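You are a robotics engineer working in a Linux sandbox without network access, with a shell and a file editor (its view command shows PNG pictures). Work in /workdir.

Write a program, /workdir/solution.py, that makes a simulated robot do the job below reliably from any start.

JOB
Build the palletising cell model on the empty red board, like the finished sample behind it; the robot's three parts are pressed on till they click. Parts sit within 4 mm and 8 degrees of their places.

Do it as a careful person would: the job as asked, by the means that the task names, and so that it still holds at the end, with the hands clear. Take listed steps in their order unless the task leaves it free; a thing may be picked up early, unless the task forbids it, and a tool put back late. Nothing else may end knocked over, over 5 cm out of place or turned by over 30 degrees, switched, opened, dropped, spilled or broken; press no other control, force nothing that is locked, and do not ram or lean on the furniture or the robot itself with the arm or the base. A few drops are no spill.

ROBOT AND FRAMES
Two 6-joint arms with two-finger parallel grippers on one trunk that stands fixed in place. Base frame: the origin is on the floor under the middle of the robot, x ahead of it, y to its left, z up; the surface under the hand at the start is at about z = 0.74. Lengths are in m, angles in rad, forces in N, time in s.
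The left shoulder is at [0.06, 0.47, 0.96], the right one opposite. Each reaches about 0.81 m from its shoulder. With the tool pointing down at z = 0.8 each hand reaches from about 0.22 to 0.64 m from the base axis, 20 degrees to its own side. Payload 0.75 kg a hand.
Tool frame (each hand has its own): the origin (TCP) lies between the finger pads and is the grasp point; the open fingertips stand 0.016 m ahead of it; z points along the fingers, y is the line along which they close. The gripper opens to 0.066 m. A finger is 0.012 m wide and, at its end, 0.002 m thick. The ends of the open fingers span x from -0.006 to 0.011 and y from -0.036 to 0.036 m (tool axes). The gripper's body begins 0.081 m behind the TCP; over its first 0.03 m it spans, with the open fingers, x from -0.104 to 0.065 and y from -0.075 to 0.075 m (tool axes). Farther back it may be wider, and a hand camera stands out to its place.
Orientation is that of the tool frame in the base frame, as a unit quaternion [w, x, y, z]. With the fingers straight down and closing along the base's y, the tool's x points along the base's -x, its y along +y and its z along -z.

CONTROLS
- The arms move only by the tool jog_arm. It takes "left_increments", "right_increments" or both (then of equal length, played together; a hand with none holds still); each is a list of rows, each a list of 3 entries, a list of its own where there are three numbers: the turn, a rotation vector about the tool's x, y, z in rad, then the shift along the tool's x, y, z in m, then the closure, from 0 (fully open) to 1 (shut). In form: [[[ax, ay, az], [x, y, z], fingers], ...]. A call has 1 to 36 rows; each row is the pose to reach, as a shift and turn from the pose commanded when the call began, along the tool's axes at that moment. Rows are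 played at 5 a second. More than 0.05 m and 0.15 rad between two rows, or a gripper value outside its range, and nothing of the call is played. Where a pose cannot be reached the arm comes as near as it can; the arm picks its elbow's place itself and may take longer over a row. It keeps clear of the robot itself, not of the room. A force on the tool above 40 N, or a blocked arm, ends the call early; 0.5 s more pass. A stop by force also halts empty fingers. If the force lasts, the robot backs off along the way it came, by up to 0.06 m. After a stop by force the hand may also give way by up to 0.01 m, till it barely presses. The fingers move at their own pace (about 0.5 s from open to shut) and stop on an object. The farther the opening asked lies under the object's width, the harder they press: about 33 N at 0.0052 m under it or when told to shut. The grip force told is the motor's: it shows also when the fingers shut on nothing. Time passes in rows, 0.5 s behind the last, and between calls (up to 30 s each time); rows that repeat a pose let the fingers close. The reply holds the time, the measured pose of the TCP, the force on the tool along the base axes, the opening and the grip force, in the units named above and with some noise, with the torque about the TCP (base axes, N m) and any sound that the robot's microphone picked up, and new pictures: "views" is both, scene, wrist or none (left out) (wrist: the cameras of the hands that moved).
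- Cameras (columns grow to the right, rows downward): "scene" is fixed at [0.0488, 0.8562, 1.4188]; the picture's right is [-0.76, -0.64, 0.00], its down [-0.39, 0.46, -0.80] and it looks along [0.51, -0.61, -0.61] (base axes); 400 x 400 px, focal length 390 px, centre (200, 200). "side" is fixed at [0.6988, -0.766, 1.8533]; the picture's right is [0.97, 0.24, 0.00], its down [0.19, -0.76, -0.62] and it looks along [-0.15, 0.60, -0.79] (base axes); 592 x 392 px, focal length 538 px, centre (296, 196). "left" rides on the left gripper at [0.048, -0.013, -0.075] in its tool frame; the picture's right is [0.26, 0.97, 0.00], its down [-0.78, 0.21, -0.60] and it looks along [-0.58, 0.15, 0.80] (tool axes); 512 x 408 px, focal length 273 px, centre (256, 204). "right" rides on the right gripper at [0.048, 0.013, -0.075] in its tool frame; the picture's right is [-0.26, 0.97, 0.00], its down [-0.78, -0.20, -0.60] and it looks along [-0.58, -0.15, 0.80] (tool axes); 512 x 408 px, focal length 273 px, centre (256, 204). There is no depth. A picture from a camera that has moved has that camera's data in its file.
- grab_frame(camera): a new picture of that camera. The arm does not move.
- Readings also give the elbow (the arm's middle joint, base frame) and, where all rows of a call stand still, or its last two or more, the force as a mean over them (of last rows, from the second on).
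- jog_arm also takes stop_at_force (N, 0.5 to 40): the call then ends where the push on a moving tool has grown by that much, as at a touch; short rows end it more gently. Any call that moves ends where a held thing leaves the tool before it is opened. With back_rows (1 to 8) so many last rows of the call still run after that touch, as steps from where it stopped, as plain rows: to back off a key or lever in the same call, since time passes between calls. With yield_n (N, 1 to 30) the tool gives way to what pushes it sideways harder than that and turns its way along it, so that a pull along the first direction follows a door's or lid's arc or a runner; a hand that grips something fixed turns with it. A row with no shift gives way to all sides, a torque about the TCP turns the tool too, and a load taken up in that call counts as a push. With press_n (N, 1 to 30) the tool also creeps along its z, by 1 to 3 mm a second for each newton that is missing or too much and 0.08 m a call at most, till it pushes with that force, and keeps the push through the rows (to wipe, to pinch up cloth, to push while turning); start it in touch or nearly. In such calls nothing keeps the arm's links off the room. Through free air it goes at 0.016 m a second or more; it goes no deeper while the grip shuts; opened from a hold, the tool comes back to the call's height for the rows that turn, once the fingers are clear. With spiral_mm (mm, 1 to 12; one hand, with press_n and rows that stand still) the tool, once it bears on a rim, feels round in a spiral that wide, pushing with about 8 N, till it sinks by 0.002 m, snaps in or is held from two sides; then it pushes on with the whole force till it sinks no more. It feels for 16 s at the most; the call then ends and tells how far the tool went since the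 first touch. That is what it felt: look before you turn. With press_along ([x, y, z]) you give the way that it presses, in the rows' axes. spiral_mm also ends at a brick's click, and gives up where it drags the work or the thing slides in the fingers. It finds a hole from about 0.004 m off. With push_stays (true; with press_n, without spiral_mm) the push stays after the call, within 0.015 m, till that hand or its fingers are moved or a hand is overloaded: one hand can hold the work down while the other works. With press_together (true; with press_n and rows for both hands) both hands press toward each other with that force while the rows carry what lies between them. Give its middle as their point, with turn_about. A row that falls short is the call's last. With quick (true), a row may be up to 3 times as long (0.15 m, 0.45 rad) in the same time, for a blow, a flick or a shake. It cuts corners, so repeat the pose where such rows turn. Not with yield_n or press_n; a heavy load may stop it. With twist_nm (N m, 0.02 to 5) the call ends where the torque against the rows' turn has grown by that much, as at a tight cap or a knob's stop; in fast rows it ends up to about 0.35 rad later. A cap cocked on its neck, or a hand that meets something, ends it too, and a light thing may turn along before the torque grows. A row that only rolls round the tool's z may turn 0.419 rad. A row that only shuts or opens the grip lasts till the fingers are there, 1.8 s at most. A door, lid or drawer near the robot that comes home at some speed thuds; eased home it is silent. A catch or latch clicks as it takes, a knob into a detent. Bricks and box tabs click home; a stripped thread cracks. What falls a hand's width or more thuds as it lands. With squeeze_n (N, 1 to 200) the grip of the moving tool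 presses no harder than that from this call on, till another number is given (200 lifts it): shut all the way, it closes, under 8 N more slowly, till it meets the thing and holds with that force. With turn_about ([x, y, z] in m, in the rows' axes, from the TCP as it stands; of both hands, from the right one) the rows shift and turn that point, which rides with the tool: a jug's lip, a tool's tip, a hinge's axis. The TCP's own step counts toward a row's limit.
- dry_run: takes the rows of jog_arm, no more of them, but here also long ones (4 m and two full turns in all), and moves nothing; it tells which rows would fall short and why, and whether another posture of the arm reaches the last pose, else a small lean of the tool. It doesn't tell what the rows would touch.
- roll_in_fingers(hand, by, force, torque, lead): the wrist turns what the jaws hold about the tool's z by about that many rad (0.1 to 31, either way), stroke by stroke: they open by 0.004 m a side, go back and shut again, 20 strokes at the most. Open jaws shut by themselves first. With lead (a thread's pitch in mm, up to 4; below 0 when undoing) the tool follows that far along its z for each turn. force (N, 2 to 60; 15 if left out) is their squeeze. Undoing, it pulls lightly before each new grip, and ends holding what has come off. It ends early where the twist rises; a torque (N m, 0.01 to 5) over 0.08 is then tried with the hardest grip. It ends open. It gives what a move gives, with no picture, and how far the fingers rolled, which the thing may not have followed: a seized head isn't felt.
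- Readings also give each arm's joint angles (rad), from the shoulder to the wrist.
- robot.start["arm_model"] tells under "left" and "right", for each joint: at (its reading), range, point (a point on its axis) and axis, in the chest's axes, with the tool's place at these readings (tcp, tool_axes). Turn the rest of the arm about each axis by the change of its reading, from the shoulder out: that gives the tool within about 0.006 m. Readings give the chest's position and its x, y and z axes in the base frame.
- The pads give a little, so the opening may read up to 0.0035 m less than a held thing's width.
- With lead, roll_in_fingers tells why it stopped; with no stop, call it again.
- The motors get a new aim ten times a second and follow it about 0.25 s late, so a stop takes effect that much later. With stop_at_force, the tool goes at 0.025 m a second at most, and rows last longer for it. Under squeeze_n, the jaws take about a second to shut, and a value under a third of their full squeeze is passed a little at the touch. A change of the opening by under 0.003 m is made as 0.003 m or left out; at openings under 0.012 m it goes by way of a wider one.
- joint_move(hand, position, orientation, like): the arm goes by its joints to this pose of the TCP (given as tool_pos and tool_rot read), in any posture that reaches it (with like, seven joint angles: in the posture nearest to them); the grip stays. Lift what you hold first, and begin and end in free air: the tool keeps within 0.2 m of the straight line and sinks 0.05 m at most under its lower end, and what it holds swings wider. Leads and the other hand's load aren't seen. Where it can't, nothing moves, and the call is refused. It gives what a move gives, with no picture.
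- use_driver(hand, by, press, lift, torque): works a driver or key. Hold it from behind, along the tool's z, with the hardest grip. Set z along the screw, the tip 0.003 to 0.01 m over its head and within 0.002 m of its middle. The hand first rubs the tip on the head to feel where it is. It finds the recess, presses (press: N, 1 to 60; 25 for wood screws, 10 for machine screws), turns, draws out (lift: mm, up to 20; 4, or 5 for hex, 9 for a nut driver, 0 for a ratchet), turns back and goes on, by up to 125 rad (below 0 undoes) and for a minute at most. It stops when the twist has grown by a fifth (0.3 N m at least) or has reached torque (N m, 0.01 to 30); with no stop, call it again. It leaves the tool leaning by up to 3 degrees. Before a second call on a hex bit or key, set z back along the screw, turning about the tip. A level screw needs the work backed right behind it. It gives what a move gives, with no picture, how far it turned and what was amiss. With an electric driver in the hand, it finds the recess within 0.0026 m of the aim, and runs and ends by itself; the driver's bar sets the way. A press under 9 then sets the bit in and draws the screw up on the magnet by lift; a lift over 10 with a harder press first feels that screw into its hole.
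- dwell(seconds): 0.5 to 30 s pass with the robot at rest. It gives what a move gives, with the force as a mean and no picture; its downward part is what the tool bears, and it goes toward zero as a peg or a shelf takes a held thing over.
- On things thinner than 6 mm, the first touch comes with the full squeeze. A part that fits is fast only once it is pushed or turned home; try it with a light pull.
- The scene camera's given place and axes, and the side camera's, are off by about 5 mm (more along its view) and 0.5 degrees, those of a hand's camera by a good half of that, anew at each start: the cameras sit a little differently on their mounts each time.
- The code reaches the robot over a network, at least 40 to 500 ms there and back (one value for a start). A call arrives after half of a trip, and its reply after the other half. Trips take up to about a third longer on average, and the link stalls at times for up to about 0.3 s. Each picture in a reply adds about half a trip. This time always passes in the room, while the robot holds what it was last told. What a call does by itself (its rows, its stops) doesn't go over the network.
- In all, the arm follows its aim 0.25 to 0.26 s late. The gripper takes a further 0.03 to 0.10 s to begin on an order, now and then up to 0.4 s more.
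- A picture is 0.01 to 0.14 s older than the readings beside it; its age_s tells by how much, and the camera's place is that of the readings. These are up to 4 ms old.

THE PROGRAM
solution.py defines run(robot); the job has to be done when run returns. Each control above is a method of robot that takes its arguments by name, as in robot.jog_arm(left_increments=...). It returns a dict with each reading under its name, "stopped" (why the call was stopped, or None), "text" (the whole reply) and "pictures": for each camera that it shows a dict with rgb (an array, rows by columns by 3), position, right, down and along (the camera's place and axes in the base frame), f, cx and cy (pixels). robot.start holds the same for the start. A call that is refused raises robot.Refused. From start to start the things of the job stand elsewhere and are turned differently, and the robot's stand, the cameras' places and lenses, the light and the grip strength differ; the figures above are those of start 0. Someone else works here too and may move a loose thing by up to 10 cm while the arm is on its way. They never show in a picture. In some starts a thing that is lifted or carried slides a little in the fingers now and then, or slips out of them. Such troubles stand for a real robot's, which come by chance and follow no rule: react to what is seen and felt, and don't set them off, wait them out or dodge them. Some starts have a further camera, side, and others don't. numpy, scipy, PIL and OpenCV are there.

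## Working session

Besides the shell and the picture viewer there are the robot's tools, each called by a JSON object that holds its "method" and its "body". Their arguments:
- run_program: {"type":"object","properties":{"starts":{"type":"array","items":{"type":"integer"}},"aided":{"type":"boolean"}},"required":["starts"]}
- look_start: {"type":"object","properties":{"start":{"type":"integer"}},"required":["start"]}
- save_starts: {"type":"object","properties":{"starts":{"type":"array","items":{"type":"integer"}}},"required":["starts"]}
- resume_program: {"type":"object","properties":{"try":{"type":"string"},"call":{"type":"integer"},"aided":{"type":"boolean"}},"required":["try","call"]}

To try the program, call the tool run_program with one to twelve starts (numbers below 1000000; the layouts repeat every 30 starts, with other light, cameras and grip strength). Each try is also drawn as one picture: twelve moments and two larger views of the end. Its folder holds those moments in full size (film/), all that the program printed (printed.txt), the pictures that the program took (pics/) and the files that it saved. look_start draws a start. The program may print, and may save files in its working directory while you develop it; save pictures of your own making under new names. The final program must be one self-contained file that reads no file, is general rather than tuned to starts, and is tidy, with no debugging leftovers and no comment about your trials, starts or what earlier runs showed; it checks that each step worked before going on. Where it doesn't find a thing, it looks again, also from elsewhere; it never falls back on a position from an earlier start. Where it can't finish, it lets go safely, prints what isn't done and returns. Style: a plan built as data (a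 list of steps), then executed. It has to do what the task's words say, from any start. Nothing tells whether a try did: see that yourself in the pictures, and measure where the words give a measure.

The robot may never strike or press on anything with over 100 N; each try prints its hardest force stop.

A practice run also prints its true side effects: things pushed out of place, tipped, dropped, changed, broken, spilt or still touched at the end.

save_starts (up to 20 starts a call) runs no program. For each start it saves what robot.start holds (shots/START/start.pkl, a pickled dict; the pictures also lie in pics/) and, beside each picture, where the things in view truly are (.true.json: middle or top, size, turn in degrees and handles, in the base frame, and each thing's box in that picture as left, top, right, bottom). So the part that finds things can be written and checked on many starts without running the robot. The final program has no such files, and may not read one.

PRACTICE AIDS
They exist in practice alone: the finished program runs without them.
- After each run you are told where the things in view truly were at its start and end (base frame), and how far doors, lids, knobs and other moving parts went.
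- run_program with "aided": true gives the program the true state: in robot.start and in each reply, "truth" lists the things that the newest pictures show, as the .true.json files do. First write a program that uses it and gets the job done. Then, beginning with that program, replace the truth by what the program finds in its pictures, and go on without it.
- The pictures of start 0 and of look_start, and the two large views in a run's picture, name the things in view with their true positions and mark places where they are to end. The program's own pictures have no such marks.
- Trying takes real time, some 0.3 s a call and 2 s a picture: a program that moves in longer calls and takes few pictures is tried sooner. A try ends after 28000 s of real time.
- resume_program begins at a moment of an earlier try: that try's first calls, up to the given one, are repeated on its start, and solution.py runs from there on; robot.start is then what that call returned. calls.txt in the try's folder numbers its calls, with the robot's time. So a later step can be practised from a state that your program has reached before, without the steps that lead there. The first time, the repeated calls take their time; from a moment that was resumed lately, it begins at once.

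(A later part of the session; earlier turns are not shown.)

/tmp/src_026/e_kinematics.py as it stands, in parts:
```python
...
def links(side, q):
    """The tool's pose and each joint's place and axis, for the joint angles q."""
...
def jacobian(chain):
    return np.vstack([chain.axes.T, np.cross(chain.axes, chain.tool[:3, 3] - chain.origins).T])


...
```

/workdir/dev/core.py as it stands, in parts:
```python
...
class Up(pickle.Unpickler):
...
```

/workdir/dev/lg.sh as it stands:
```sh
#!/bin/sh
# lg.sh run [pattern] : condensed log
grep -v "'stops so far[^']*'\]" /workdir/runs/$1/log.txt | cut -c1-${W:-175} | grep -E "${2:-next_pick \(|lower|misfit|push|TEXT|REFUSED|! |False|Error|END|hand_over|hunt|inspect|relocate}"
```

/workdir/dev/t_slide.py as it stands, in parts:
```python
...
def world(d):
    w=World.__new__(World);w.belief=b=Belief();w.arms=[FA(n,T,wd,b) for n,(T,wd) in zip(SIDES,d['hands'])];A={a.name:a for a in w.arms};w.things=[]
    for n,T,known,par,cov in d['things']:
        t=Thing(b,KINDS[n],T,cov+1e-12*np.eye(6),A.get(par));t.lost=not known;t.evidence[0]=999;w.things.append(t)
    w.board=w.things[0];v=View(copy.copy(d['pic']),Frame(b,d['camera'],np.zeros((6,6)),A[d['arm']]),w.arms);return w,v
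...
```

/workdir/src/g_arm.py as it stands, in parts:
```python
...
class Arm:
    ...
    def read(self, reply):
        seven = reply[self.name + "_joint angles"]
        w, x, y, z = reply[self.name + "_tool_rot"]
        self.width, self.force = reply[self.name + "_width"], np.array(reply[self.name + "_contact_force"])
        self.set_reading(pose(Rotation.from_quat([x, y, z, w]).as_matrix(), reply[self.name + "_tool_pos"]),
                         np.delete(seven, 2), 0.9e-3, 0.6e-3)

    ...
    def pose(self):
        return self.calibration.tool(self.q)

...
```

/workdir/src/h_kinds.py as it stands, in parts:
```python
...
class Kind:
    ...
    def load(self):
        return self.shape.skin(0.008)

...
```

View /workdir/runs/031_start134/film.png

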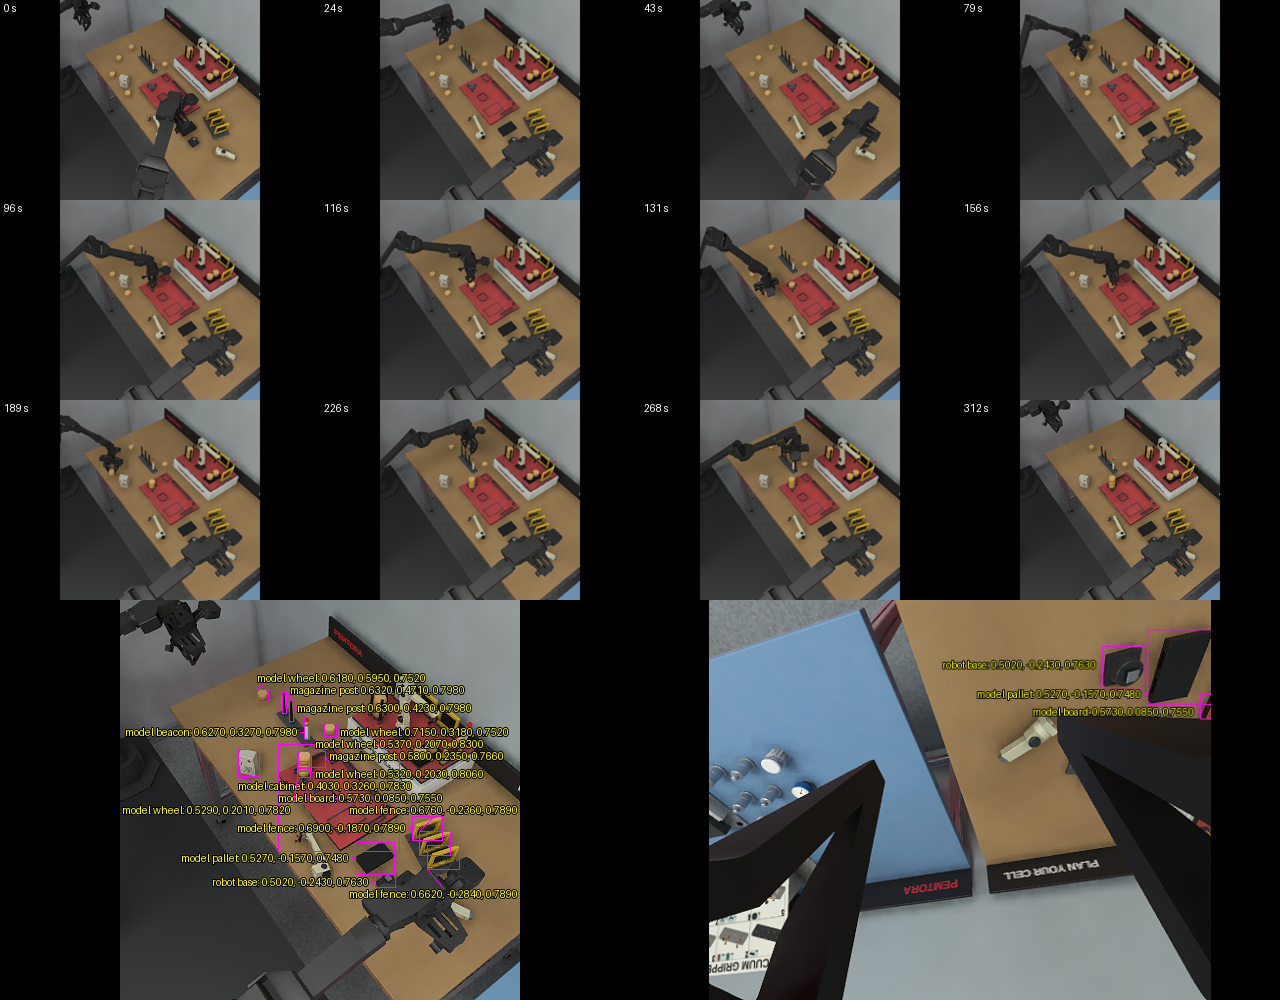

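```bash
cd /workdir && export OMP_NUM_THREADS=1 OPENBLAS_NUM_THREADS=1 && ls runs/031_start134/s*.pkl | head -5; sed -n 128,136p runs/031_start134/calls.txt | cut -c1-200; cat > /tmp/t.py <<'E'
exec(open('/workdir/dev/core.py').read())
for f in sorted(glob.glob('/workdir/runs/031_start134/s0*.pkl'))[1:12]:
    b=Up(open(f,'rb')).load();a=b.world.arms[0]
    J=jacobian(links(a.side,a.q));sv=np.linalg.svd(J*np.array([.2,.2,.2,1,1,1])[:,None],compute_uv=False)
    print(f[-8:],'q',a.q,'aim',a.aim,'F',a.force,'p',a.pose[:3,3],'z',a.pose[:3,2],'sv',round(sv[-1],4))
E
python /tmp/t.py; cat src/e_kinematics.py | sed -n 1,75p; sed -n '/^def posture_costs/,/^def hold_costs/p' src/i_room.py
```

```text
runs/031_start134/s0026.pkl
runs/031_start134/s0132.pkl
runs/031_start134/s0134.pkl
runs/031_start134/s0136.pkl
runs/031_start134/s0138.pkl
128 242.4 s jog_arm
129 242.5 s grab_frame
130 246.6 s jog_arm
131 249.2 s jog_arm
132 251.8 s jog_arm
133 252.7 s jog_arm
134 253.8 s jog_arm
135 255.0 s jog_arm
136 256.3 s jog_arm
0132.pkl q [0.44 0.93 0.4  0.12 1.81 0.38] aim [0.44 0.93 0.4  0.12 1.81 0.38] F [-1.6  1.5 -5.3] p [0.57 0.19 0.96] z [-0.06  0.04 -1.  ] sv 0.018
0134.pkl q [0.45 0.93 0.4  0.12 1.84 0.39] aim [0.45 0.93 0.4  0.12 1.84 0.39] F [ 7.2 -2.7  0.6] p [0.56 0.19 0.96] z [-0.08  0.07 -0.99] sv 0.0177
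0136.pkl q [0.45 0.93 0.42 0.11 1.88 0.38] aim [0.45 0.93 0.42 0.11 1.88 0.38] F [ 20.1 -10.1   2.2] p [0.55 0.2  0.96] z [-0.13  0.1  -0.99] sv 0.0202
0138.pkl q [0.45 0.92 0.4  0.1  1.97 0.38] aim [0.45 0.92 0.4  0.1  1.97 0.38] F [19.6 -9.6  2.9] p [0.54 0.21 0.97] z [-0.17  0.13 -0.98] sv 0.0182
0139.pkl q [0.45 0.95 0.41 0.08 1.97 0.27] aim [0.45 0.95 0.41 0.08 1.97 0.27] F [-19.7   9.3 -11.7] p [0.54 0.21 0.96] z [-0.19  0.17 -0.97] sv 0.0191
0141.pkl q [0.45 0.93 0.4  0.07 1.97 0.24] aim [0.45 0.93 0.4  0.07 1.97 0.24] F [ 20.5 -10.1   3. ] p [0.54 0.21 0.96] z [-0.16  0.17 -0.97] sv 0.0185
0147.pkl q [ 0.46  0.92  0.4   0.12  1.8  -1.71] aim [ 0.46  0.92  0.4   0.12  1.8  -1.71] F [19.7 -9.2  3.2] p [0.56 0.19 0.97] z [-0.04  0.03 -1.  ] sv 0.0176
0149.pkl q [ 0.46  0.9   0.4   0.12  1.85 -1.71] aim [ 0.46  0.9   0.4   0.12  1.85 -1.71] F [12.8 -6.1  0.7] p [0.55 0.19 0.98] z [-0.06  0.05 -1.  ] sv 0.0178
0150.pkl q [ 0.47  0.92  0.41  0.08  1.88 -1.13] aim [ 0.47  0.92  0.41  0.08  1.88 -1.13] F [ 1.8 -0.7 -5.8] p [0.55 0.19 0.96] z [-0.1   0.11 -0.99] sv 0.0187
0153.pkl q [0.46 0.94 0.42 0.1  1.89 1.12] aim [0.46 0.94 0.42 0.1  1.89 1.12] F [-5.   3.2 -6.2] p [0.55 0.2  0.95] z [-0.14  0.12 -0.98] sv 0.0199
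0155.pkl q [0.46 0.94 0.4  0.09 1.96 1.12] aim [0.46 0.94 0.4  0.09 1.96 1.12] F [17.8 -8.6  1.8] p [0.54 0.2  0.96] z [-0.18  0.16 -0.97] sv 0.0188


# ---------------------------------------------------------------- the arms' geometry

SIDES = {"left": -1.0, "right": 1.0}
UPPER_LINK, FORE_LINK, HAND_LINK, ELBOW_OFFSET = 0.3059, 0.300, 0.200, 0.1965
JOINT_LOW = np.array([-3.054, -1.815, 0.035, -3.054, -1.832, -3.054])
JOINT_HIGH = np.array([3.054, 1.221, 3.106, 3.054, 2.199, 3.054])
FULL_OPENING = 0.066
Links = namedtuple("Links", "tool origins axes")


def shoulder(side):
    return np.array([0.06, -0.47 * side, 0.96])


def links(side, q):
    """The tool's pose and each joint's place and axis, for the joint angles q."""
    waist = rot_z(side * q[0])
    fore = waist @ rot_y(q[1] + q[2])
    rolled = fore @ rot_z(side * q[3])
    R = rolled @ rot_y(q[4]) @ rot_z(side * q[5])
    top = shoulder(side)
    elbow = top + UPPER_LINK * waist @ rot_y(q[1] + ELBOW_OFFSET)[:, 2]
    wrist = elbow + FORE_LINK * fore[:, 2]
    return Links(pose(R, wrist + HAND_LINK * R[:, 2]), np.array([top, top, elbow, wrist, wrist, wrist]),
                 np.array([side * Z, waist[:, 1], waist[:, 1], side * fore[:, 2], rolled[:, 1], side * R[:, 2]]))


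def jacobian(chain):
    return np.vstack([chain.axes.T, np.cross(chain.axes, chain.tool[:3, 3] - chain.origins).T])


def weight_torques(chain):
    """The torque that the arm's own weight puts on each joint."""
    elbow, wrist = chain.origins[2:4]
    hand = wrist + 0.1 * chain.tool[:3, 2]
    torques = np.zeros(6)
    for place, mass, joints in ((elbow, 0.6, 2), (wrist, 0.6, 3), (hand, 0.8, 6), (hand - 0.05 * chain.tool[:3, 0], 0.25, 6)):
        arm = place - chain.origins[:joints]
        torques[:joints] += 9.8 * mass * (arm[:, 0] * chain.axes[:joints, 1] - arm[:, 1] * chain.axes[:joints, 0])
    return torques


def solve_joints(side, T):
    """Joint angles for tool poses (any leading axes), for both wrist postures; nan where out of reach."""
    R = T[..., :3, :3]
    w = T[..., :3, 3] - HAND_LINK * R[..., 2] - shoulder(side)
    c = ((w ** 2).sum(-1) - UPPER_LINK ** 2 - FORE_LINK ** 2) / (2 * UPPER_LINK * FORE_LINK)
    bend = np.arccos(np.where(np.abs(c) < 1, c, np.nan))
    turn = np.arctan2(w[..., 1], w[..., 0])
    lean = np.arctan2(np.hypot(w[..., 0], w[..., 1]), w[..., 2]) - np.arctan2(FORE_LINK * np.sin(bend), UPPER_LINK + FORE_LINK * c)
    ct, st, cp, sp = (v[..., None] for v in (np.cos(turn), np.sin(turn), np.cos(lean + bend), np.sin(lean + bend)))
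    out, sideways = ct * R[..., 0, :] + st * R[..., 1, :], ct * R[..., 1, :] - st * R[..., 0, :]
    first, last = cp * out - sp * R[..., 2, :], sp * out + cp * R[..., 2, :]
    return np.stack([np.stack([
        side * turn, lean - ELBOW_OFFSET, bend + ELBOW_OFFSET,
        side * np.arctan2(flip * sideways[..., 2], flip * first[..., 2]), flip * np.arccos(np.clip(last[..., 2], -1, 1)),
        side * np.arctan2(flip * last[..., 1], -flip * last[..., 0])], -1) for flip in (1, -1)], -2)


def nearest_joints(side, T, near):
    q = solve_joints(side, T)
    q = near + wrap(q - near)
    return q[np.argmin(np.abs(q - near).sum(1))]


def joint_room(q):
    """How far the joints are from their limits; the elbow has to stay a little bent."""
    return np.nan_to_num(np.minimum(np.minimum(q - JOINT_LOW, JOINT_HIGH - q).min(-1), q[..., 2] - ELBOW_OFFSET - 0.12), nan=-1)


def nominal_mount(side):
    yaw, pitch = 14.85 * DEG, 36.62 * DEG
    right = np.array([-side * math.sin(yaw), math.cos(yaw), 0])
def posture_costs(arm, tools, lenient=False):
    """How awkward each tool pose is for the arm (inf: out of reach), and the joint readings for it."""
    q = arm.calibration.postures(tools)
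    room = np.minimum(q - JOINT_LOW, JOINT_HIGH - q).min(-1)
    bend, pitch = q[..., 2] + arm.calibration.state[2] - ELBOW_OFFSET, np.abs(q[..., 4])
    strict = 0.0 if lenient else 1.0
    ok = (room > 0.03 + 0.05 * strict) & (bend > 0.17 + 0.11 * strict) & (pitch > 0.15 + 0.08 * strict)
    cost = (2 * np.maximum(0.25 - room, 0) + 2 * np.maximum(0.6 - bend, 0) + 2 * np.maximum(0.6 - pitch, 0)
            + 0.15 * q[..., 3] ** 2 + 0.02 * q[..., 5] ** 2 + 0.5 * (q[..., 4] < 0))
    for T in arm.mishaps:
        turned, away = (tools[..., :3, :3] * T[:3, :3]).sum((-1, -2)), np.linalg.norm(tools[..., :3, 3] - T[:3, 3], axis=-1)
        cost += 1.2 * ((turned > 1 + 2 * math.cos(25 * DEG)) & (away < 0.016))[..., None]
    cost = np.where(ok, cost, np.inf)
    best = cost.argmin(-1)
    return cost.min(-1), np.take_along_axis(q, best[..., None, None], -2)[..., 0, :]


def hold_costs(arm, tools, widths, relief, lenient=False):
```

```bash
cd /workdir && sed -n '/^class Calibration/,$p' src/f_belief.py; sed -n '/^def hold_costs/,$p' src/i_room.py; sed -n '1,/^def posture_costs/p' src/i_room.py
```

```text
class Calibration:
    """How the hand truly lies, given the joint readings.

    Its state: joint offsets, flex under the arm's weight, a twist of the whole arm,
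    a twist of the hand, and a remainder that holds only near the last posture.
    """
    SPREAD = np.r_[[0.022] * 6, 0, 0.002, 0.004, 0.015, 0.01, 0.02, [0.035] * 3, [0.01] * 3,
                   [0.008] * 3, [0.002] * 3, [0.004] * 3, [0.001] * 3]
    REMAINDER = slice(24, 30)

    def __init__(self, belief, side):
        self.belief, self.side, self.pivot = belief, side, np.array([0.4, -0.2 * side, 0.9])
        self.state = np.zeros(30)
        belief.add(self, np.diag(self.SPREAD ** 2))

    def correct(self, change):
        self.state += change

    def frames(self):
        s = self.state
        return nudged(pose(p=self.pivot), s[12:18]) @ pose(p=-self.pivot), pose(rot(s[18:21]), s[21:24])

    def tool(self, q):
        s, (whole, hand) = self.state, self.frames()
        bent = q + s[:6] + s[6:12] * weight_torques(links(self.side, q))
        return nudged(whole @ links(self.side, bent).tool @ hand, s[self.REMAINDER])

    def slopes(self, q):
        chain = links(self.side, q)
        J, R, whole = jacobian(chain), chain.tool[:3, :3], lever(chain.tool[:3, 3] - self.pivot)
        return self.belief.columns(self, np.hstack([J, J * weight_torques(chain), whole, both(R), np.eye(6)]))

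    def postures(self, T):
        """Roughly the joint readings that put the tool at the poses T."""
        whole, hand = self.frames()
        typical = self.state[:6] + self.state[6:12] * [0, 9, 5, 0, 0.2, 0]
        return solve_joints(self.side, inv(whole) @ T @ inv(hand)) - typical

    def joints(self, T, q):
        """From the readings q to those that put the tool at T close by; at a joint's limit the tool leans instead."""
        weight = np.r_[[0.1] * 3, [1] * 3]
        low, high = JOINT_LOW + 0.025, JOINT_HIGH - 0.025
        low[2] = ELBOW_OFFSET - self.state[2] + 0.1
        for _ in range(4):
            J, miss = jacobian(links(self.side, q)) * weight[:, None], twist_between(self.tool(q), T) * weight
            step, free = np.zeros(6), np.ones(6, bool)
            for _ in range(2):
                step[free] = np.linalg.solve(J.T[free] @ J[:, free] + 1e-5 * np.eye(free.sum()),
                                             J.T[free] @ (miss - J[:, ~free] @ step[~free]))
                free &= (q + step > low) & (q + step < high)
                step = np.clip(q + step, low, high) - q
            q = q + step * min(1.0, 0.3 / (np.abs(step).max() + 1e-9))
        return q

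    def moved_by(self, distance):
        keep = math.exp(-distance / 0.6)
        rows, cov = self.belief.slot(self)[self.REMAINDER], self.belief.cov
        self.state[self.REMAINDER] *= keep
        cov[rows] *= keep
        cov[:, rows] *= keep
        cov[rows, rows] += (1.03 - keep ** 2) * self.SPREAD[self.REMAINDER] ** 2
def hold_costs(arm, tools, widths, relief, lenient=False):
    """How poor it is to take or let go of a part with the tool at each pose (inf: not possible)."""
    costs = np.full(len(tools), np.inf)
    i = np.flatnonzero((tools[:, 2, 2] < -0.15) & (np.abs(tools[:, 2, 1]) < (0.42 if lenient else 0.3)))
    cost, q = posture_costs(arm, tools[i], lenient)
    higher = tools[i].copy()
    higher[:, 2, 3] += 0.035
    cost_higher, q_higher = posture_costs(arm, higher, True)
    ok = np.isfinite(cost + cost_higher) & (np.abs(q - q_higher).max(-1) < 0.8)
    i, cost = i[ok], cost[ok]
    ok = relief.body_gap(arm.side, tools[i], 0.009 if lenient else 0.012) > (0.003 if lenient else 0.007)
    i, cost = i[ok], cost[ok]
    points = apply_all(tools[i], np.concatenate([finger_points(opening_for(widths[i])), finger_points(widths[i])], -2))
    gap = relief.gap(points, 0.0 if lenient else 0.0015).min(-1)
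    tight = 0.6 * (relief.gap(points, 0.0045).min(-1) < 0) + 0.3 * (relief.body_gap(arm.side, tools[i], 0.021) < 0.015)
    tilt, camera_low = np.arccos(np.minimum(-tools[i, 2, 2], 1)), np.maximum(-tools[i, 2, 0], 0)
    cost += tight + 200 * np.maximum(0.003 - gap, 0) + 0.9 * tilt ** 2 + camera_low + 2 * np.abs(tools[i, 2, 1])
    costs[i] = np.where(gap > (-0.002 if lenient else 0.001), cost, np.inf)
    return costs


def hands_apart(giver, giver_width, taker, taker_width):
    """The least gap between two hands on one part, while one comes and the other goes; fingers count double."""
    T = inv(giver) @ taker
    slides = [T, shifted(T, -0.025 * T[:3, 2]), shifted(T, 0.025 * Z)]
    theirs = np.vstack([finger_points(opening_for(taker_width)), finger_points(taker_width)])
    theirs, body = (np.vstack([apply(S, points) for S in slides]) for points in (theirs, BODY_POINTS))
    tips = [fingers(round(w / MM)) for w in (giver_width, float(opening_for(giver_width)))]
    return min(BODY.distance(np.vstack([theirs, body]), 0.05).min(), tips[1].distance(body, 0.05).min(),
               2 * min(shape.distance(theirs, 0.025).min() for shape in tips))


# ---------------------------------------------------------------- room for the hands

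def thinned(points, spacing):
    return points[np.unique(np.round(points / spacing), axis=0, return_index=True)[1]]


def spaced(shape, spacing):
    points = shape.skin(spacing)
    return points[shape.distance(points, 0.01) > -1e-4]


BODY_POINTS = spaced(BODY, 0.018)
FINGER = Shape(finger_pieces(0)[:2])
FINGER_POINTS = np.vstack([FINGER.corners[:4], [p for p in spaced(FINGER, 0.005) if p[2] > -0.015],
                           [p for p in spaced(FINGER, 0.009) if p[2] <= -0.015]])
HAND_BALLS = np.array([(0, y, -0.095, 0.042) for y in (-0.05, 0, 0.05)] + [
    (-0.075, 0, -0.106, 0.045), (0.042, 0, -0.103, 0.04), (0, 0, -0.145, 0.055), (0, 0, -0.2, 0.06)])
PLATFORM = [box(0, 174, -950, 950, 0, 96), box(0, 50, -200, 200, 0, 500)]
TABLE_ENDS = [box(950, 1150, -950, 950, 0, 500), box(0, 1150, 800, 950, 0, 500), box(0, 1150, -950, -800, 0, 500)]
SURROUNDINGS = Shape(painted("unknown", PLATFORM + TABLE_ENDS)), pose(p=TABLE_Z * Z)
UNSEEN = Shape(painted("unknown", [box(0, 1150, -950, 950, 0, 115), box(660, 1150, -450, 450, 0, 270)])), pose(p=TABLE_Z * Z)
MARGINS = ((0.021, 1), (0.012, 10), (0.003, 100))


def opening_for(width):
    return np.minimum(width + FINGER_ROOM, FULL_OPENING)


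def finger_points(opening):
    """Points on both fingers, for one opening or many."""
    one = FINGER_POINTS + np.asarray(opening)[..., None, None] / 2 * Y
    return np.concatenate([one, one * [1, -1, 1]], -2)


def apply_all(poses, points):
    return points @ poses[..., :3, :3].swapaxes(-1, -2) + poses[..., None, :3, 3]


def arm_balls(side, tools):
    """Balls (centre and radius) that cover the hand's body and the forearm, for many tool poses."""
    hand = apply_all(tools, HAND_BALLS[:, :3])
    wrist, top = hand[..., -1, :], shoulder(side)
    out = unit(wrist - top)
    half = np.linalg.norm(wrist - top, axis=-1, keepdims=True) / 2
    elbow = top + half * out + np.sqrt(np.maximum(FORE_LINK ** 2 - half ** 2, 0)) * unit(Z - out * out[..., 2:])
    forearm = wrist[..., None, :] + np.linspace(0.2, 1, 5)[:, None] * (elbow - wrist)[..., None, :]
    return np.concatenate([hand, forearm], -2), np.r_[HAND_BALLS[:, 3], [0.05] * 5]


def balls_apart(a, b):
    gaps = np.linalg.norm(a[0][..., :, None, :] - b[0][..., None, :, :], axis=-1) - a[1][:, None] - b[1]
    return gaps.min((-1, -2))


class Relief:
    """The heights of all that stands on the table. What is above it can be reached from straight above."""
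    CELL, CORNER, CELLS = 0.0015, np.array([0.04, -0.95]), np.array([700, 1270])

    def __init__(self, scene):
        top = np.zeros(self.CELLS, np.uint16)
        pieces = [apply(T, corners) for shape, T in [SURROUNDINGS, *scene] for corners in shape.pieces]
        for corners in sorted(pieces, key=lambda corners: corners[:, 2].max()):
            outline_ = np.round((corners[:, :2] - self.CORNER)[:, ::-1] / self.CELL * 8).astype(np.int32)
            height = max(0, round((corners[:, 2].max() - TABLE_Z) * 1e4))
            cv2.fillConvexPoly(top, cv2.convexHull(outline_), height, cv2.LINE_8, 3)
        self.layers = {0: top}

    def grown(self, cells):
        if cells not in self.layers:
            first = max(n for n in self.layers if n < cells)
            layer = self.layers[first]
            for n in range(first, cells):
                layer = cv2.dilate(layer, cv2.getStructuringElement(cv2.MORPH_RECT if n % 2 else cv2.MORPH_CROSS, (3, 3)))
            self.layers[cells] = layer
        return self.layers[cells]

    def gap(self, points, margin):
        """How far the points are above the relief, when that is grown sideways by the margin."""
        cells = np.clip(((points[..., :2] - self.CORNER) / self.CELL + 0.5).astype(int), 0, self.CELLS - 1)
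        return points[..., 2] - TABLE_Z - 1e-4 * self.grown(round(margin / self.CELL))[cells[..., 0], cells[..., 1]]

    def body_gap(self, side, tools, margin):
        centres, radii = arm_balls(side, tools)
        under_forearm = self.gap(centres[..., -5:, :], 0.024) - radii[-5:]
        return np.minimum(self.gap(apply_all(tools, BODY_POINTS), margin).min(-1), under_forearm.min(-1))

    def crowding(self, side, tools, carried):
        """0 where the hand and the points it carries (fingers and load) are well clear, over 100 where they touch."""
        points = apply_all(tools, carried)
        return sum(weight * (np.minimum(self.gap(points, margin).min(-1), self.body_gap(side, tools, margin)) < margin)
                   for margin, weight in MARGINS)


def posture_costs(arm, tools, lenient=False):
```

```bash
cd /workdir && W=170 sh dev/lg.sh 031_start120 "next_pick \(|> pick base|> put base|lower base|holds base|push|TEXT|REFUSED|! |Error|END|hand_over|hunt|audit|base@|press" | awk '/base/{p=1} p' | head -60
```

```text
[24 55s c24 w148] search base True [0.79] base@[ 350.  -243.6  763.5] 8
[24 55s c24 w148] > hunt
[24 55s c29 w173] < next_pick ('magazine wheel 1', 'wheel@[448.1 458.3 752.3]', np.float64(0.0), 'Put')
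[26 86s c30 w188] ! pick Trouble('the wheel does not lie as it seemed to')
[26 86s c31 w189] < next_pick ('magazine wheel 1', 'wheel@[492.8 621.2 752.3]', np.float64(0.0), 'Put')
[58 143s c35 w233] < next_pick ('magazine wheel 2', 'wheel@[363.4 521.8 752.3]', np.float64(0.0), 'Put')
[83 189s c39 w269] < next_pick ('magazine wheel 3', 'wheel@[537.8 442.3 752.2]', np.float64(0.3), 'Put')
[118 259s c45 w318] < next_pick ('post 3', 'post@[607.9 475.3 798.1]', np.float64(0.5), 'Put')
[157 344s c52 w378] > audit
[161 359s c54 w387] < next_pick ('post 1', 'post@[607.9 523.3 798.1]', np.float64(0.7), 'Put')
[202 451s c65 w452] > audit
[204 456s c66 w457] < next_pick ('magazine wheel 3', 'wheel@[464.5 313.4 830.8]', np.float64(0.1), 'Put')
[232 507s c73 w492] < next_pick ('post 2', 'post@[606.6 570.9 798.2]', np.float64(0.6), 'Put')
[274 609s c81 w562] > audit
[281 629s c83 w573] < next_pick ('pallet', 'pallet@[454.2 -66.1 748. ]', np.float64(1.9), 'Put')
[318 710s c89 w625] < next_pick ('pallet wheel 1', 'wheel@[666.8 277.8 752.1]', np.float64(1.0), 'Put')
[355 785s c93 w667] < next_pick ('base', 'base@[ 351.9 -243.9  763.5]', np.float64(2.3), 'Put')
[355 785s c93 w667] > pick base@[ 351.9 -243.9  763.5] right pad[ 0.  0. 27.] z[ 0.  0. -1.] w40 c0.0
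[366 807s c95 w679] > put base@[ 347.3 -246.9  795.6]
[379 843s c98 w701]  lower base sunk -1.1/0 doubt 2.11 from [-0.1  0.4  5.6] to [-0.2 -0.4  1.1] turn [ 0.2 -0.1  0.1] tilt 0
[379 843s c98 w701]  > ease base@[389.8 -15.4 764.6]
[385 854s c98 w705] < next_pick ('base', 'base@[389.8 -15.4 764.7]', np.float64(0.2), 'Put')
[385 854s c98 w705] > pick base@[389.8 -15.4 764.7] left pad[ 0.  0. 27.] z[-0.1 -0.2 -1. ] w40 c0.2
[400 894s c102 w729] > put base@[384.7 -14.  822.2]
[416 937s c107 w766]  lower base sunk 0.5/10 doubt 0.51 from [-0.4  0.1 13.6] to [ 0.  -0.4  9.5] turn [0.1 0.1 0.1] tilt 9
[429 971s c113 w795]  lower base sunk 7.0/10 doubt 0.68 from [-0.1  0.5 15.5] to [-0.7 -0.2  3. ] turn [0.1 0.1 0. ] tilt 8
[429 971s c113 w795]  > press base@[470.2 205.2 782.4]
[430 973s c113 w797]   push [ 0.  0. -8.] read [10.2 -5.6  7.1] moved [ 0.1 -0.1  0.  -0.1  0.2 -0.1]
[431 974s c113 w799]   push [  2.5  -1.4 -16. ] read [-3.2  2.  12.7] moved [-0.1 -0.1 -0.1  0.2 -0.  -0. ]
[432 976s c113 w802]   TEXT jog_arm ['heard: snap']
[432 976s c113 w802]   push [  2.4  -1.2 -22. ] read [-3.3  1.6 16.7] moved [ 0.  -0.   0.  -0.2  0.4 -0.8]
[432 976s c113 w802]  < press True
[432 976s c113 w802]  > ease base@[470.2 205.7 781.4]
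[438 987s c113 w809] < next_pick ('beacon', 'beacon@[607.2 426.9 797.9]', np.float64(1.2), 'Put')
[481 1097s c126 w905] < next_pick ('cabinet', 'cabinet@[337.3 208.1 782.8]', np.float64(0.1), 'Put')
[514 1175s c139 w971] < next_pick ('fence 1', 'fence@[ 612.2 -133.2  789. ]', np.float64(4.1), 'Pass')
[527 1203s c141 w990] > hand_over fence@[ 611.  -133.3  831.2] pass at [360.  80. 900.] to left pad[18.  0. 75.] z[-0.5  0.  -0.9] w9 c0.1
[574 1316s c151 w1086] < next_pick ('fence 2', 'fence@[627.1 -85.5 789. ]', np.float64(9.7), 'Pass')
[588 1343s c154 w1107] > hand_over fence@[628.1 -84.3 833.6] pass at [440.  80. 900.] to left pad[35.6 10.3 53.2] z[ 0.  -0.6 -0.8] w7 c2.5
[635 1459s c166 w1225] < next_pick ('upper arm', 'upper arm@[ 460.2 -291.2  757.7]', np.float64(3.5), 'Pass')
[650 1498s c167 w1248] > hand_over upper arm@[ 456.1 -292.1  789.4] pass at [440. -80. 900.] to left pad[-2.  0. 66.] z[ 0.  0. -1.] w20 c0.0
[688 1602s c178 w1346]  > press upper arm@[472.6 208.4 851.3]
[689 1603s c178 w1349]   push [ 0.  0. -8.] read [ 7.5 -4.   8.6] moved [ 0.   0.   0.  -0.2  0.2 -0. ]
[690 1605s c178 w1351]   push [  1.9  -1.  -16. ] read [ 4.8 -2.6 14.4] moved [-0.  -0.1 -0.  -0.1  0.2 -0. ]
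[691 1606s c178 w1353]   push [  4.2  -2.3 -22. ] read [ 0.1  0.8 18.5] moved [-0.  -0.1  0.   0.3  0.  -0.1]
[692 1608s c178 w1356]   push [  5.2  -2.5 -27. ] read [ 2.5 -3.1 23.5] moved [-0.   0.  -0.1  0.1  0.  -0.1]
[693 1610s c178 w1358]   TEXT jog_arm ['heard: snap']
[693 1610s c178 w1358]   push [  6.7  -3.8 -31. ] read [-3.   3.2 25.8] moved [ 0.  -0.   0.  -0.2 -0.3 -1.1]
[693 1610s c178 w1358]  < press True
[699 1622s c178 w1367] < next_pick ('fence 3', 'fence@[645.8 -24.7 788.9]', np.float64(5.8), 'Put')
[739 1712s c191 w1445] < next_pick ('forearm', 'forearm@[323.1 -31.6 756.3]', np.float64(4.4), 'Pass')
[753 1746s c192 w1464] > hand_over forearm@[322.  -30.4 791.6] pass at [360.  80. 900.] to left pad[ 0.   0.  30.3] z[ 0.3  0.  -0.9] w29 c0.0
[793 1856s c201 w1559]  > press forearm@[470.4 164.3 923.3]
[794 1857s c201 w1561]   push [ 0.  0. -8.] read [ 9.9 -4.2 11.7] moved [ 0.  -0.   0.  -0.1  0.2 -0.1]
[795 1859s c201 w1564]   push [  2.5  -1.1 -16. ] read [ 1.2 -0.9 13.5] moved [ 0.  -0.1  0.   0.1  0.1 -0. ]
[796 1860s c201 w1566]   TEXT jog_arm ['heard: snap']
[796 1860s c201 w1566]   push [  3.8  -1.8 -22. ] read [-0.6 -0.7 18.1] moved [ 0.1 -0.1  0.  -0.3 -0.1 -0.9]
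[796 1860s c201 w1566]  < press True
[802 1872s c201 w1574] < next_pick ('pallet wheel 2', 'wheel@[771.6 572.2 752.3]', np.float64(8.9), 'Put')
[830 1952s c209 w1633] ! put Trouble('the wheel does not lie in the fingers as it seemed to')
```

```bash
cd /workdir && W=180 sh dev/lg.sh 031_start120 "." | awk -F'[][ ]' '$2>=802 && $2<=905' | grep -v -E "way v|board True|rack True" | head -90
```

```text
[802 1872s c201 w1574] > next_pick
[802 1872s c201 w1574] < next_pick ('pallet wheel 2', 'wheel@[771.6 572.2 752.3]', np.float64(8.9), 'Put')
[802 1872s c201 w1574] > pick wheel@[771.6 572.2 752.3] left pad[-8.4 -2.2 18. ] z[ 0.8  0.2 -0.5] w41 c6.7
[806 1884s c202 w1580]  v166 l wheel True 0.76 n92 [ 0.  -0.  -2.2 -0.4  0.6  0.8] 
[808 1888s c202 w1582]  MISS l [0.2 1.7 2.6] of [  1.8   0.  -30.5] F [ 4.2  1.8 -4. ] lag [ 1.1 -4.5 -3.9  0.4  2.6  0.2]
[810 1890s c202 w1583]  v167 l wheel True 0.89 n105 [-0.  -0.1  2.   0.1 -0.   0.7] 
[812 1895s c202 w1585]  take width 39.0 pad off [0.8 0.1 0.1] tilt 60
[815 1900s c202 w1589]  v168 l wheel True 0.94 n79 [-0.   0.2 -0.1  0.   0.2  0.7] 
[815 1900s c202 w1589] > put wheel@[770.8 572.7 786.7]
[821 1925s c202 w1606]  v169 l wheel True 0.96 n75 [-0.3  0.5 -0.2 -0.1  0.  -0.1] 
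[822 1930s c202 w1611]  MISS l [-1.4 -2.9  0.4] of [  -1.8   -0.9 -201.8] F [-3.7  5.7 -0.3] lag [-1.1 -4.  -0.9 -1.7  1.1 -5.6]
[828 1948s c207 w1629]  v171 r wheel False 0.46/0.54 n29 [0. 0. 0. 0. 0. 0.] 
[830 1952s c209 w1633]  v172 r wheel True 0.42/0.99 n28 [ 39.8 -71.3  -2.    8.8   4.8  15.9] 
[830 1952s c209 w1633] ! put Trouble('the wheel does not lie in the fingers as it seemed to')
[830 1952s c209 w1633] > recover
[831 1956s c209 w1636]  TEXT jog_arm ['stopped in row 11 (left hand): the arm was blocked; the commanded pose is now the measured one']
[831 1956s c209 w1636] ! recover Trouble('stopped in row 11 (left hand): the arm was blocked; the commanded pose is now the measured one')
[831 1956s c209 w1637] > put wheel@[440.8  99.2 888.7]
[831 1956s c209 w1637]  > move_joints
[838 1967s c209 w1647]  MISS l [-0.6  2.6  6.1] of [  0.   0. 105.] F [ 2.7 -6.7  0.3] lag [-1.8 -0.8 -0.4 -0.5 -2.2  1.7]
[838 1967s c209 w1647]  > move_joints
[843 1977s c210 w1654]  v173 l board False 0.30 n339 [0. 0. 0. 0. 0. 0.] 
[843 1977s c210 w1654]  v173 l wheel True 0.85/0.85 n108 [ 0.1  0.1 -0.3 -0.5  0.7 -0.5] 
[846 1982s c210 w1658]  v174 l wheel True 0.92 n107 [-0.1  0.1 -0.  -0.1 -0.   0. ] 
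[855 1999s c210 w1670]  lower wheel sunk -0.9/0 doubt 1.94 from [ 0.5 -0.6  5.7] to [-0.5  0.4  0.9] turn [-0.1 -0.   0. ] tilt 21
[855 1999s c210 w1670]  > ease wheel@[329.5  90.4 753.2]
[861 2010s c210 w1675] > next_pick
[861 2010s c210 w1675] < next_pick ('pallet wheel 2', 'wheel@[329.5  90.4 753.6]', np.float64(1.7), 'Put')
[861 2010s c210 w1675] > pick wheel@[329.5  90.4 753.6] left pad[ 0. -0. 13.] z[-0.3  0.6 -0.8] w41 c0.8
[863 2015s c211 w1678]  v175 l wheel True 0.94/0.94 n75 [-0.5 -0.4  0.1 -1.2  2.7 -4.4] 
[865 2021s c211 w1680]  MISS l [ 3.3 -1.9 -0.5] of [ -0.5   0.6 -79.4] F [ 3.1 -8.1 -2.4] lag [-0.3 -3.9  2.7 -0.6  0.5 -0. ]
[867 2022s c211 w1681]  v176 l wheel True 0.92 n121 [0.7 0.4 0.2 0.1 0.3 1.1] 
[870 2029s c211 w1684]  take width 39.4 pad off [0.4 0.4 0.1] tilt 40
[873 2034s c212 w1689]  v177 l wheel True 0.95 n112 [-0.1 -0.   0.2  0.3  0.1  0.7] 
[873 2034s c212 w1689] > put wheel@[327.1  94.5 830.9]
[878 2043s c213 w1697]  v178 l wheel True 0.89/0.89 n112 [-0.1  0.2  0.  -0.1 -0.   0.1] 
[880 2051s c213 w1704]  TEXT jog_arm ['heard: pop']
[880 2051s c213 w1704]  MISS l [ 1.  -3.1  2.1] of [  -0.4   -0.1 -188.9] F [ 0.5 -0.5 -0.4] lag [ 0.7 -0.9  0.8 -0.   0.2 -0.1]
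[882 2053s c213 w1706]  v179 l wheel True 0.96 n113 [ 0.1 -1.  -0.   0.1 -0.   0.2] 
[886 2062s c213 w1715]  lower wheel sunk -1.8/0 doubt 0.55 from [-0.1 -0.3  4.7] to [-0.3  0.   1.8] turn [-0.  -0.   0.1] tilt 39
[886 2062s c213 w1715]  > ease wheel@[450.7  91.6 785.7]
[889 2066s c214 w1719]  v180 l wheel True 0.98/0.98 n128 [-0.1 -0.6  0.2  0.1  0.3 -1.8] 
[889 2066s c214 w1719]  holds wheel True [ 0.  -0.7  0.1 -0.8  0.5  0. ]
[894 2077s c215 w1726] v181 l wheel True 0.72/0.77 n40 [-0.1  0.2  0.   0.9 -0.2 -0.1] 
[894 2077s c215 w1726] holds wheel True [-0.1 -0.5  0.1  0.   0.3 -0. ]
[894 2077s c215 w1726] > next_pick
[894 2077s c215 w1726] > audit
[898 2090s c217 w1732]  v182 l wheel True 0.87/0.88 n62 [ 0.5  0.1 -0.2  1.6 -5.7  1.7] 
[898 2090s c217 w1732]  v182 l post True 0.97 n26 [ 0.3 -0.6  0.  -0.4 -0.1  0. ] 
[898 2090s c217 w1733]  v182 l post False 0.55 n41 [0. 0. 0. 0. 0. 0.] 
[898 2090s c217 w1733]  v182 l post True 0.83 n36 [-0.7  0.   0.  -0.1  0.4 -0. ] 
[898 2090s c217 w1733]  v182 l cabinet True 0.96 n149 [-0.4 -0.3 -0.3  0.2 -0.1 -0.3] [-987.5]
[898 2090s c217 w1733]  v182 l fence True 0.96 n157 [-0.5  4.  -0.2  1.6  0.2  0.2] 
[898 2090s c218 w1733]  holds wheel False [ -0.7   0.9 -60.4   2.5  -5.5   1.5]
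[898 2090s c218 w1733]  holds post True [ 0.  -0.8 30.  -0.5 -0.1  0. ]
[902 2099s c218 w1738]  v183 l wheel True 0.94 n65 [-0.1  0.1  0.3  0.4 -1.7 -0.3] 
[902 2099s c218 w1738]  v183 l post True 0.94 n22 [-0.5  1.1 -0.   0.7  0.3 -0. ] 
[902 2099s c218 w1738]  holds post True [ 0.1  1.1 75.   0.6  0.3 -0. ]
[902 2099s c218 w1738]  holds post True [   0.3   -0.2 -165.    -0.1    0.1    0. ]
[904 2108s c220 w1744]  v184 r wheel True 0.83/0.85 n45 [ 0.2  0.2 -0.   2.7 -4.4 -0.8] 
[904 2108s c220 w1745]  v184 r wheel True 0.98 n67 [ 0.   0.1 -0.  -1.   0.3 -0.5] 
[904 2108s c220 w1745]  v184 r fence True 0.91 n143 [-0.2  0.1  0.1 -0.2  0.4 -0.3] 
[904 2108s c220 w1745]  v184 r forearm False 0.14/0.15 n235 [0. 0. 0. 0. 0. 0.] 
[904 2108s c220 w1745]  holds wheel False [ -0.9  -0.1 120.2   3.2  -5.6  -0.9]
[904 2108s c220 w1745]  holds wheel True [  0.   -0.3 -14.9  -1.    0.7  -0.4]
```

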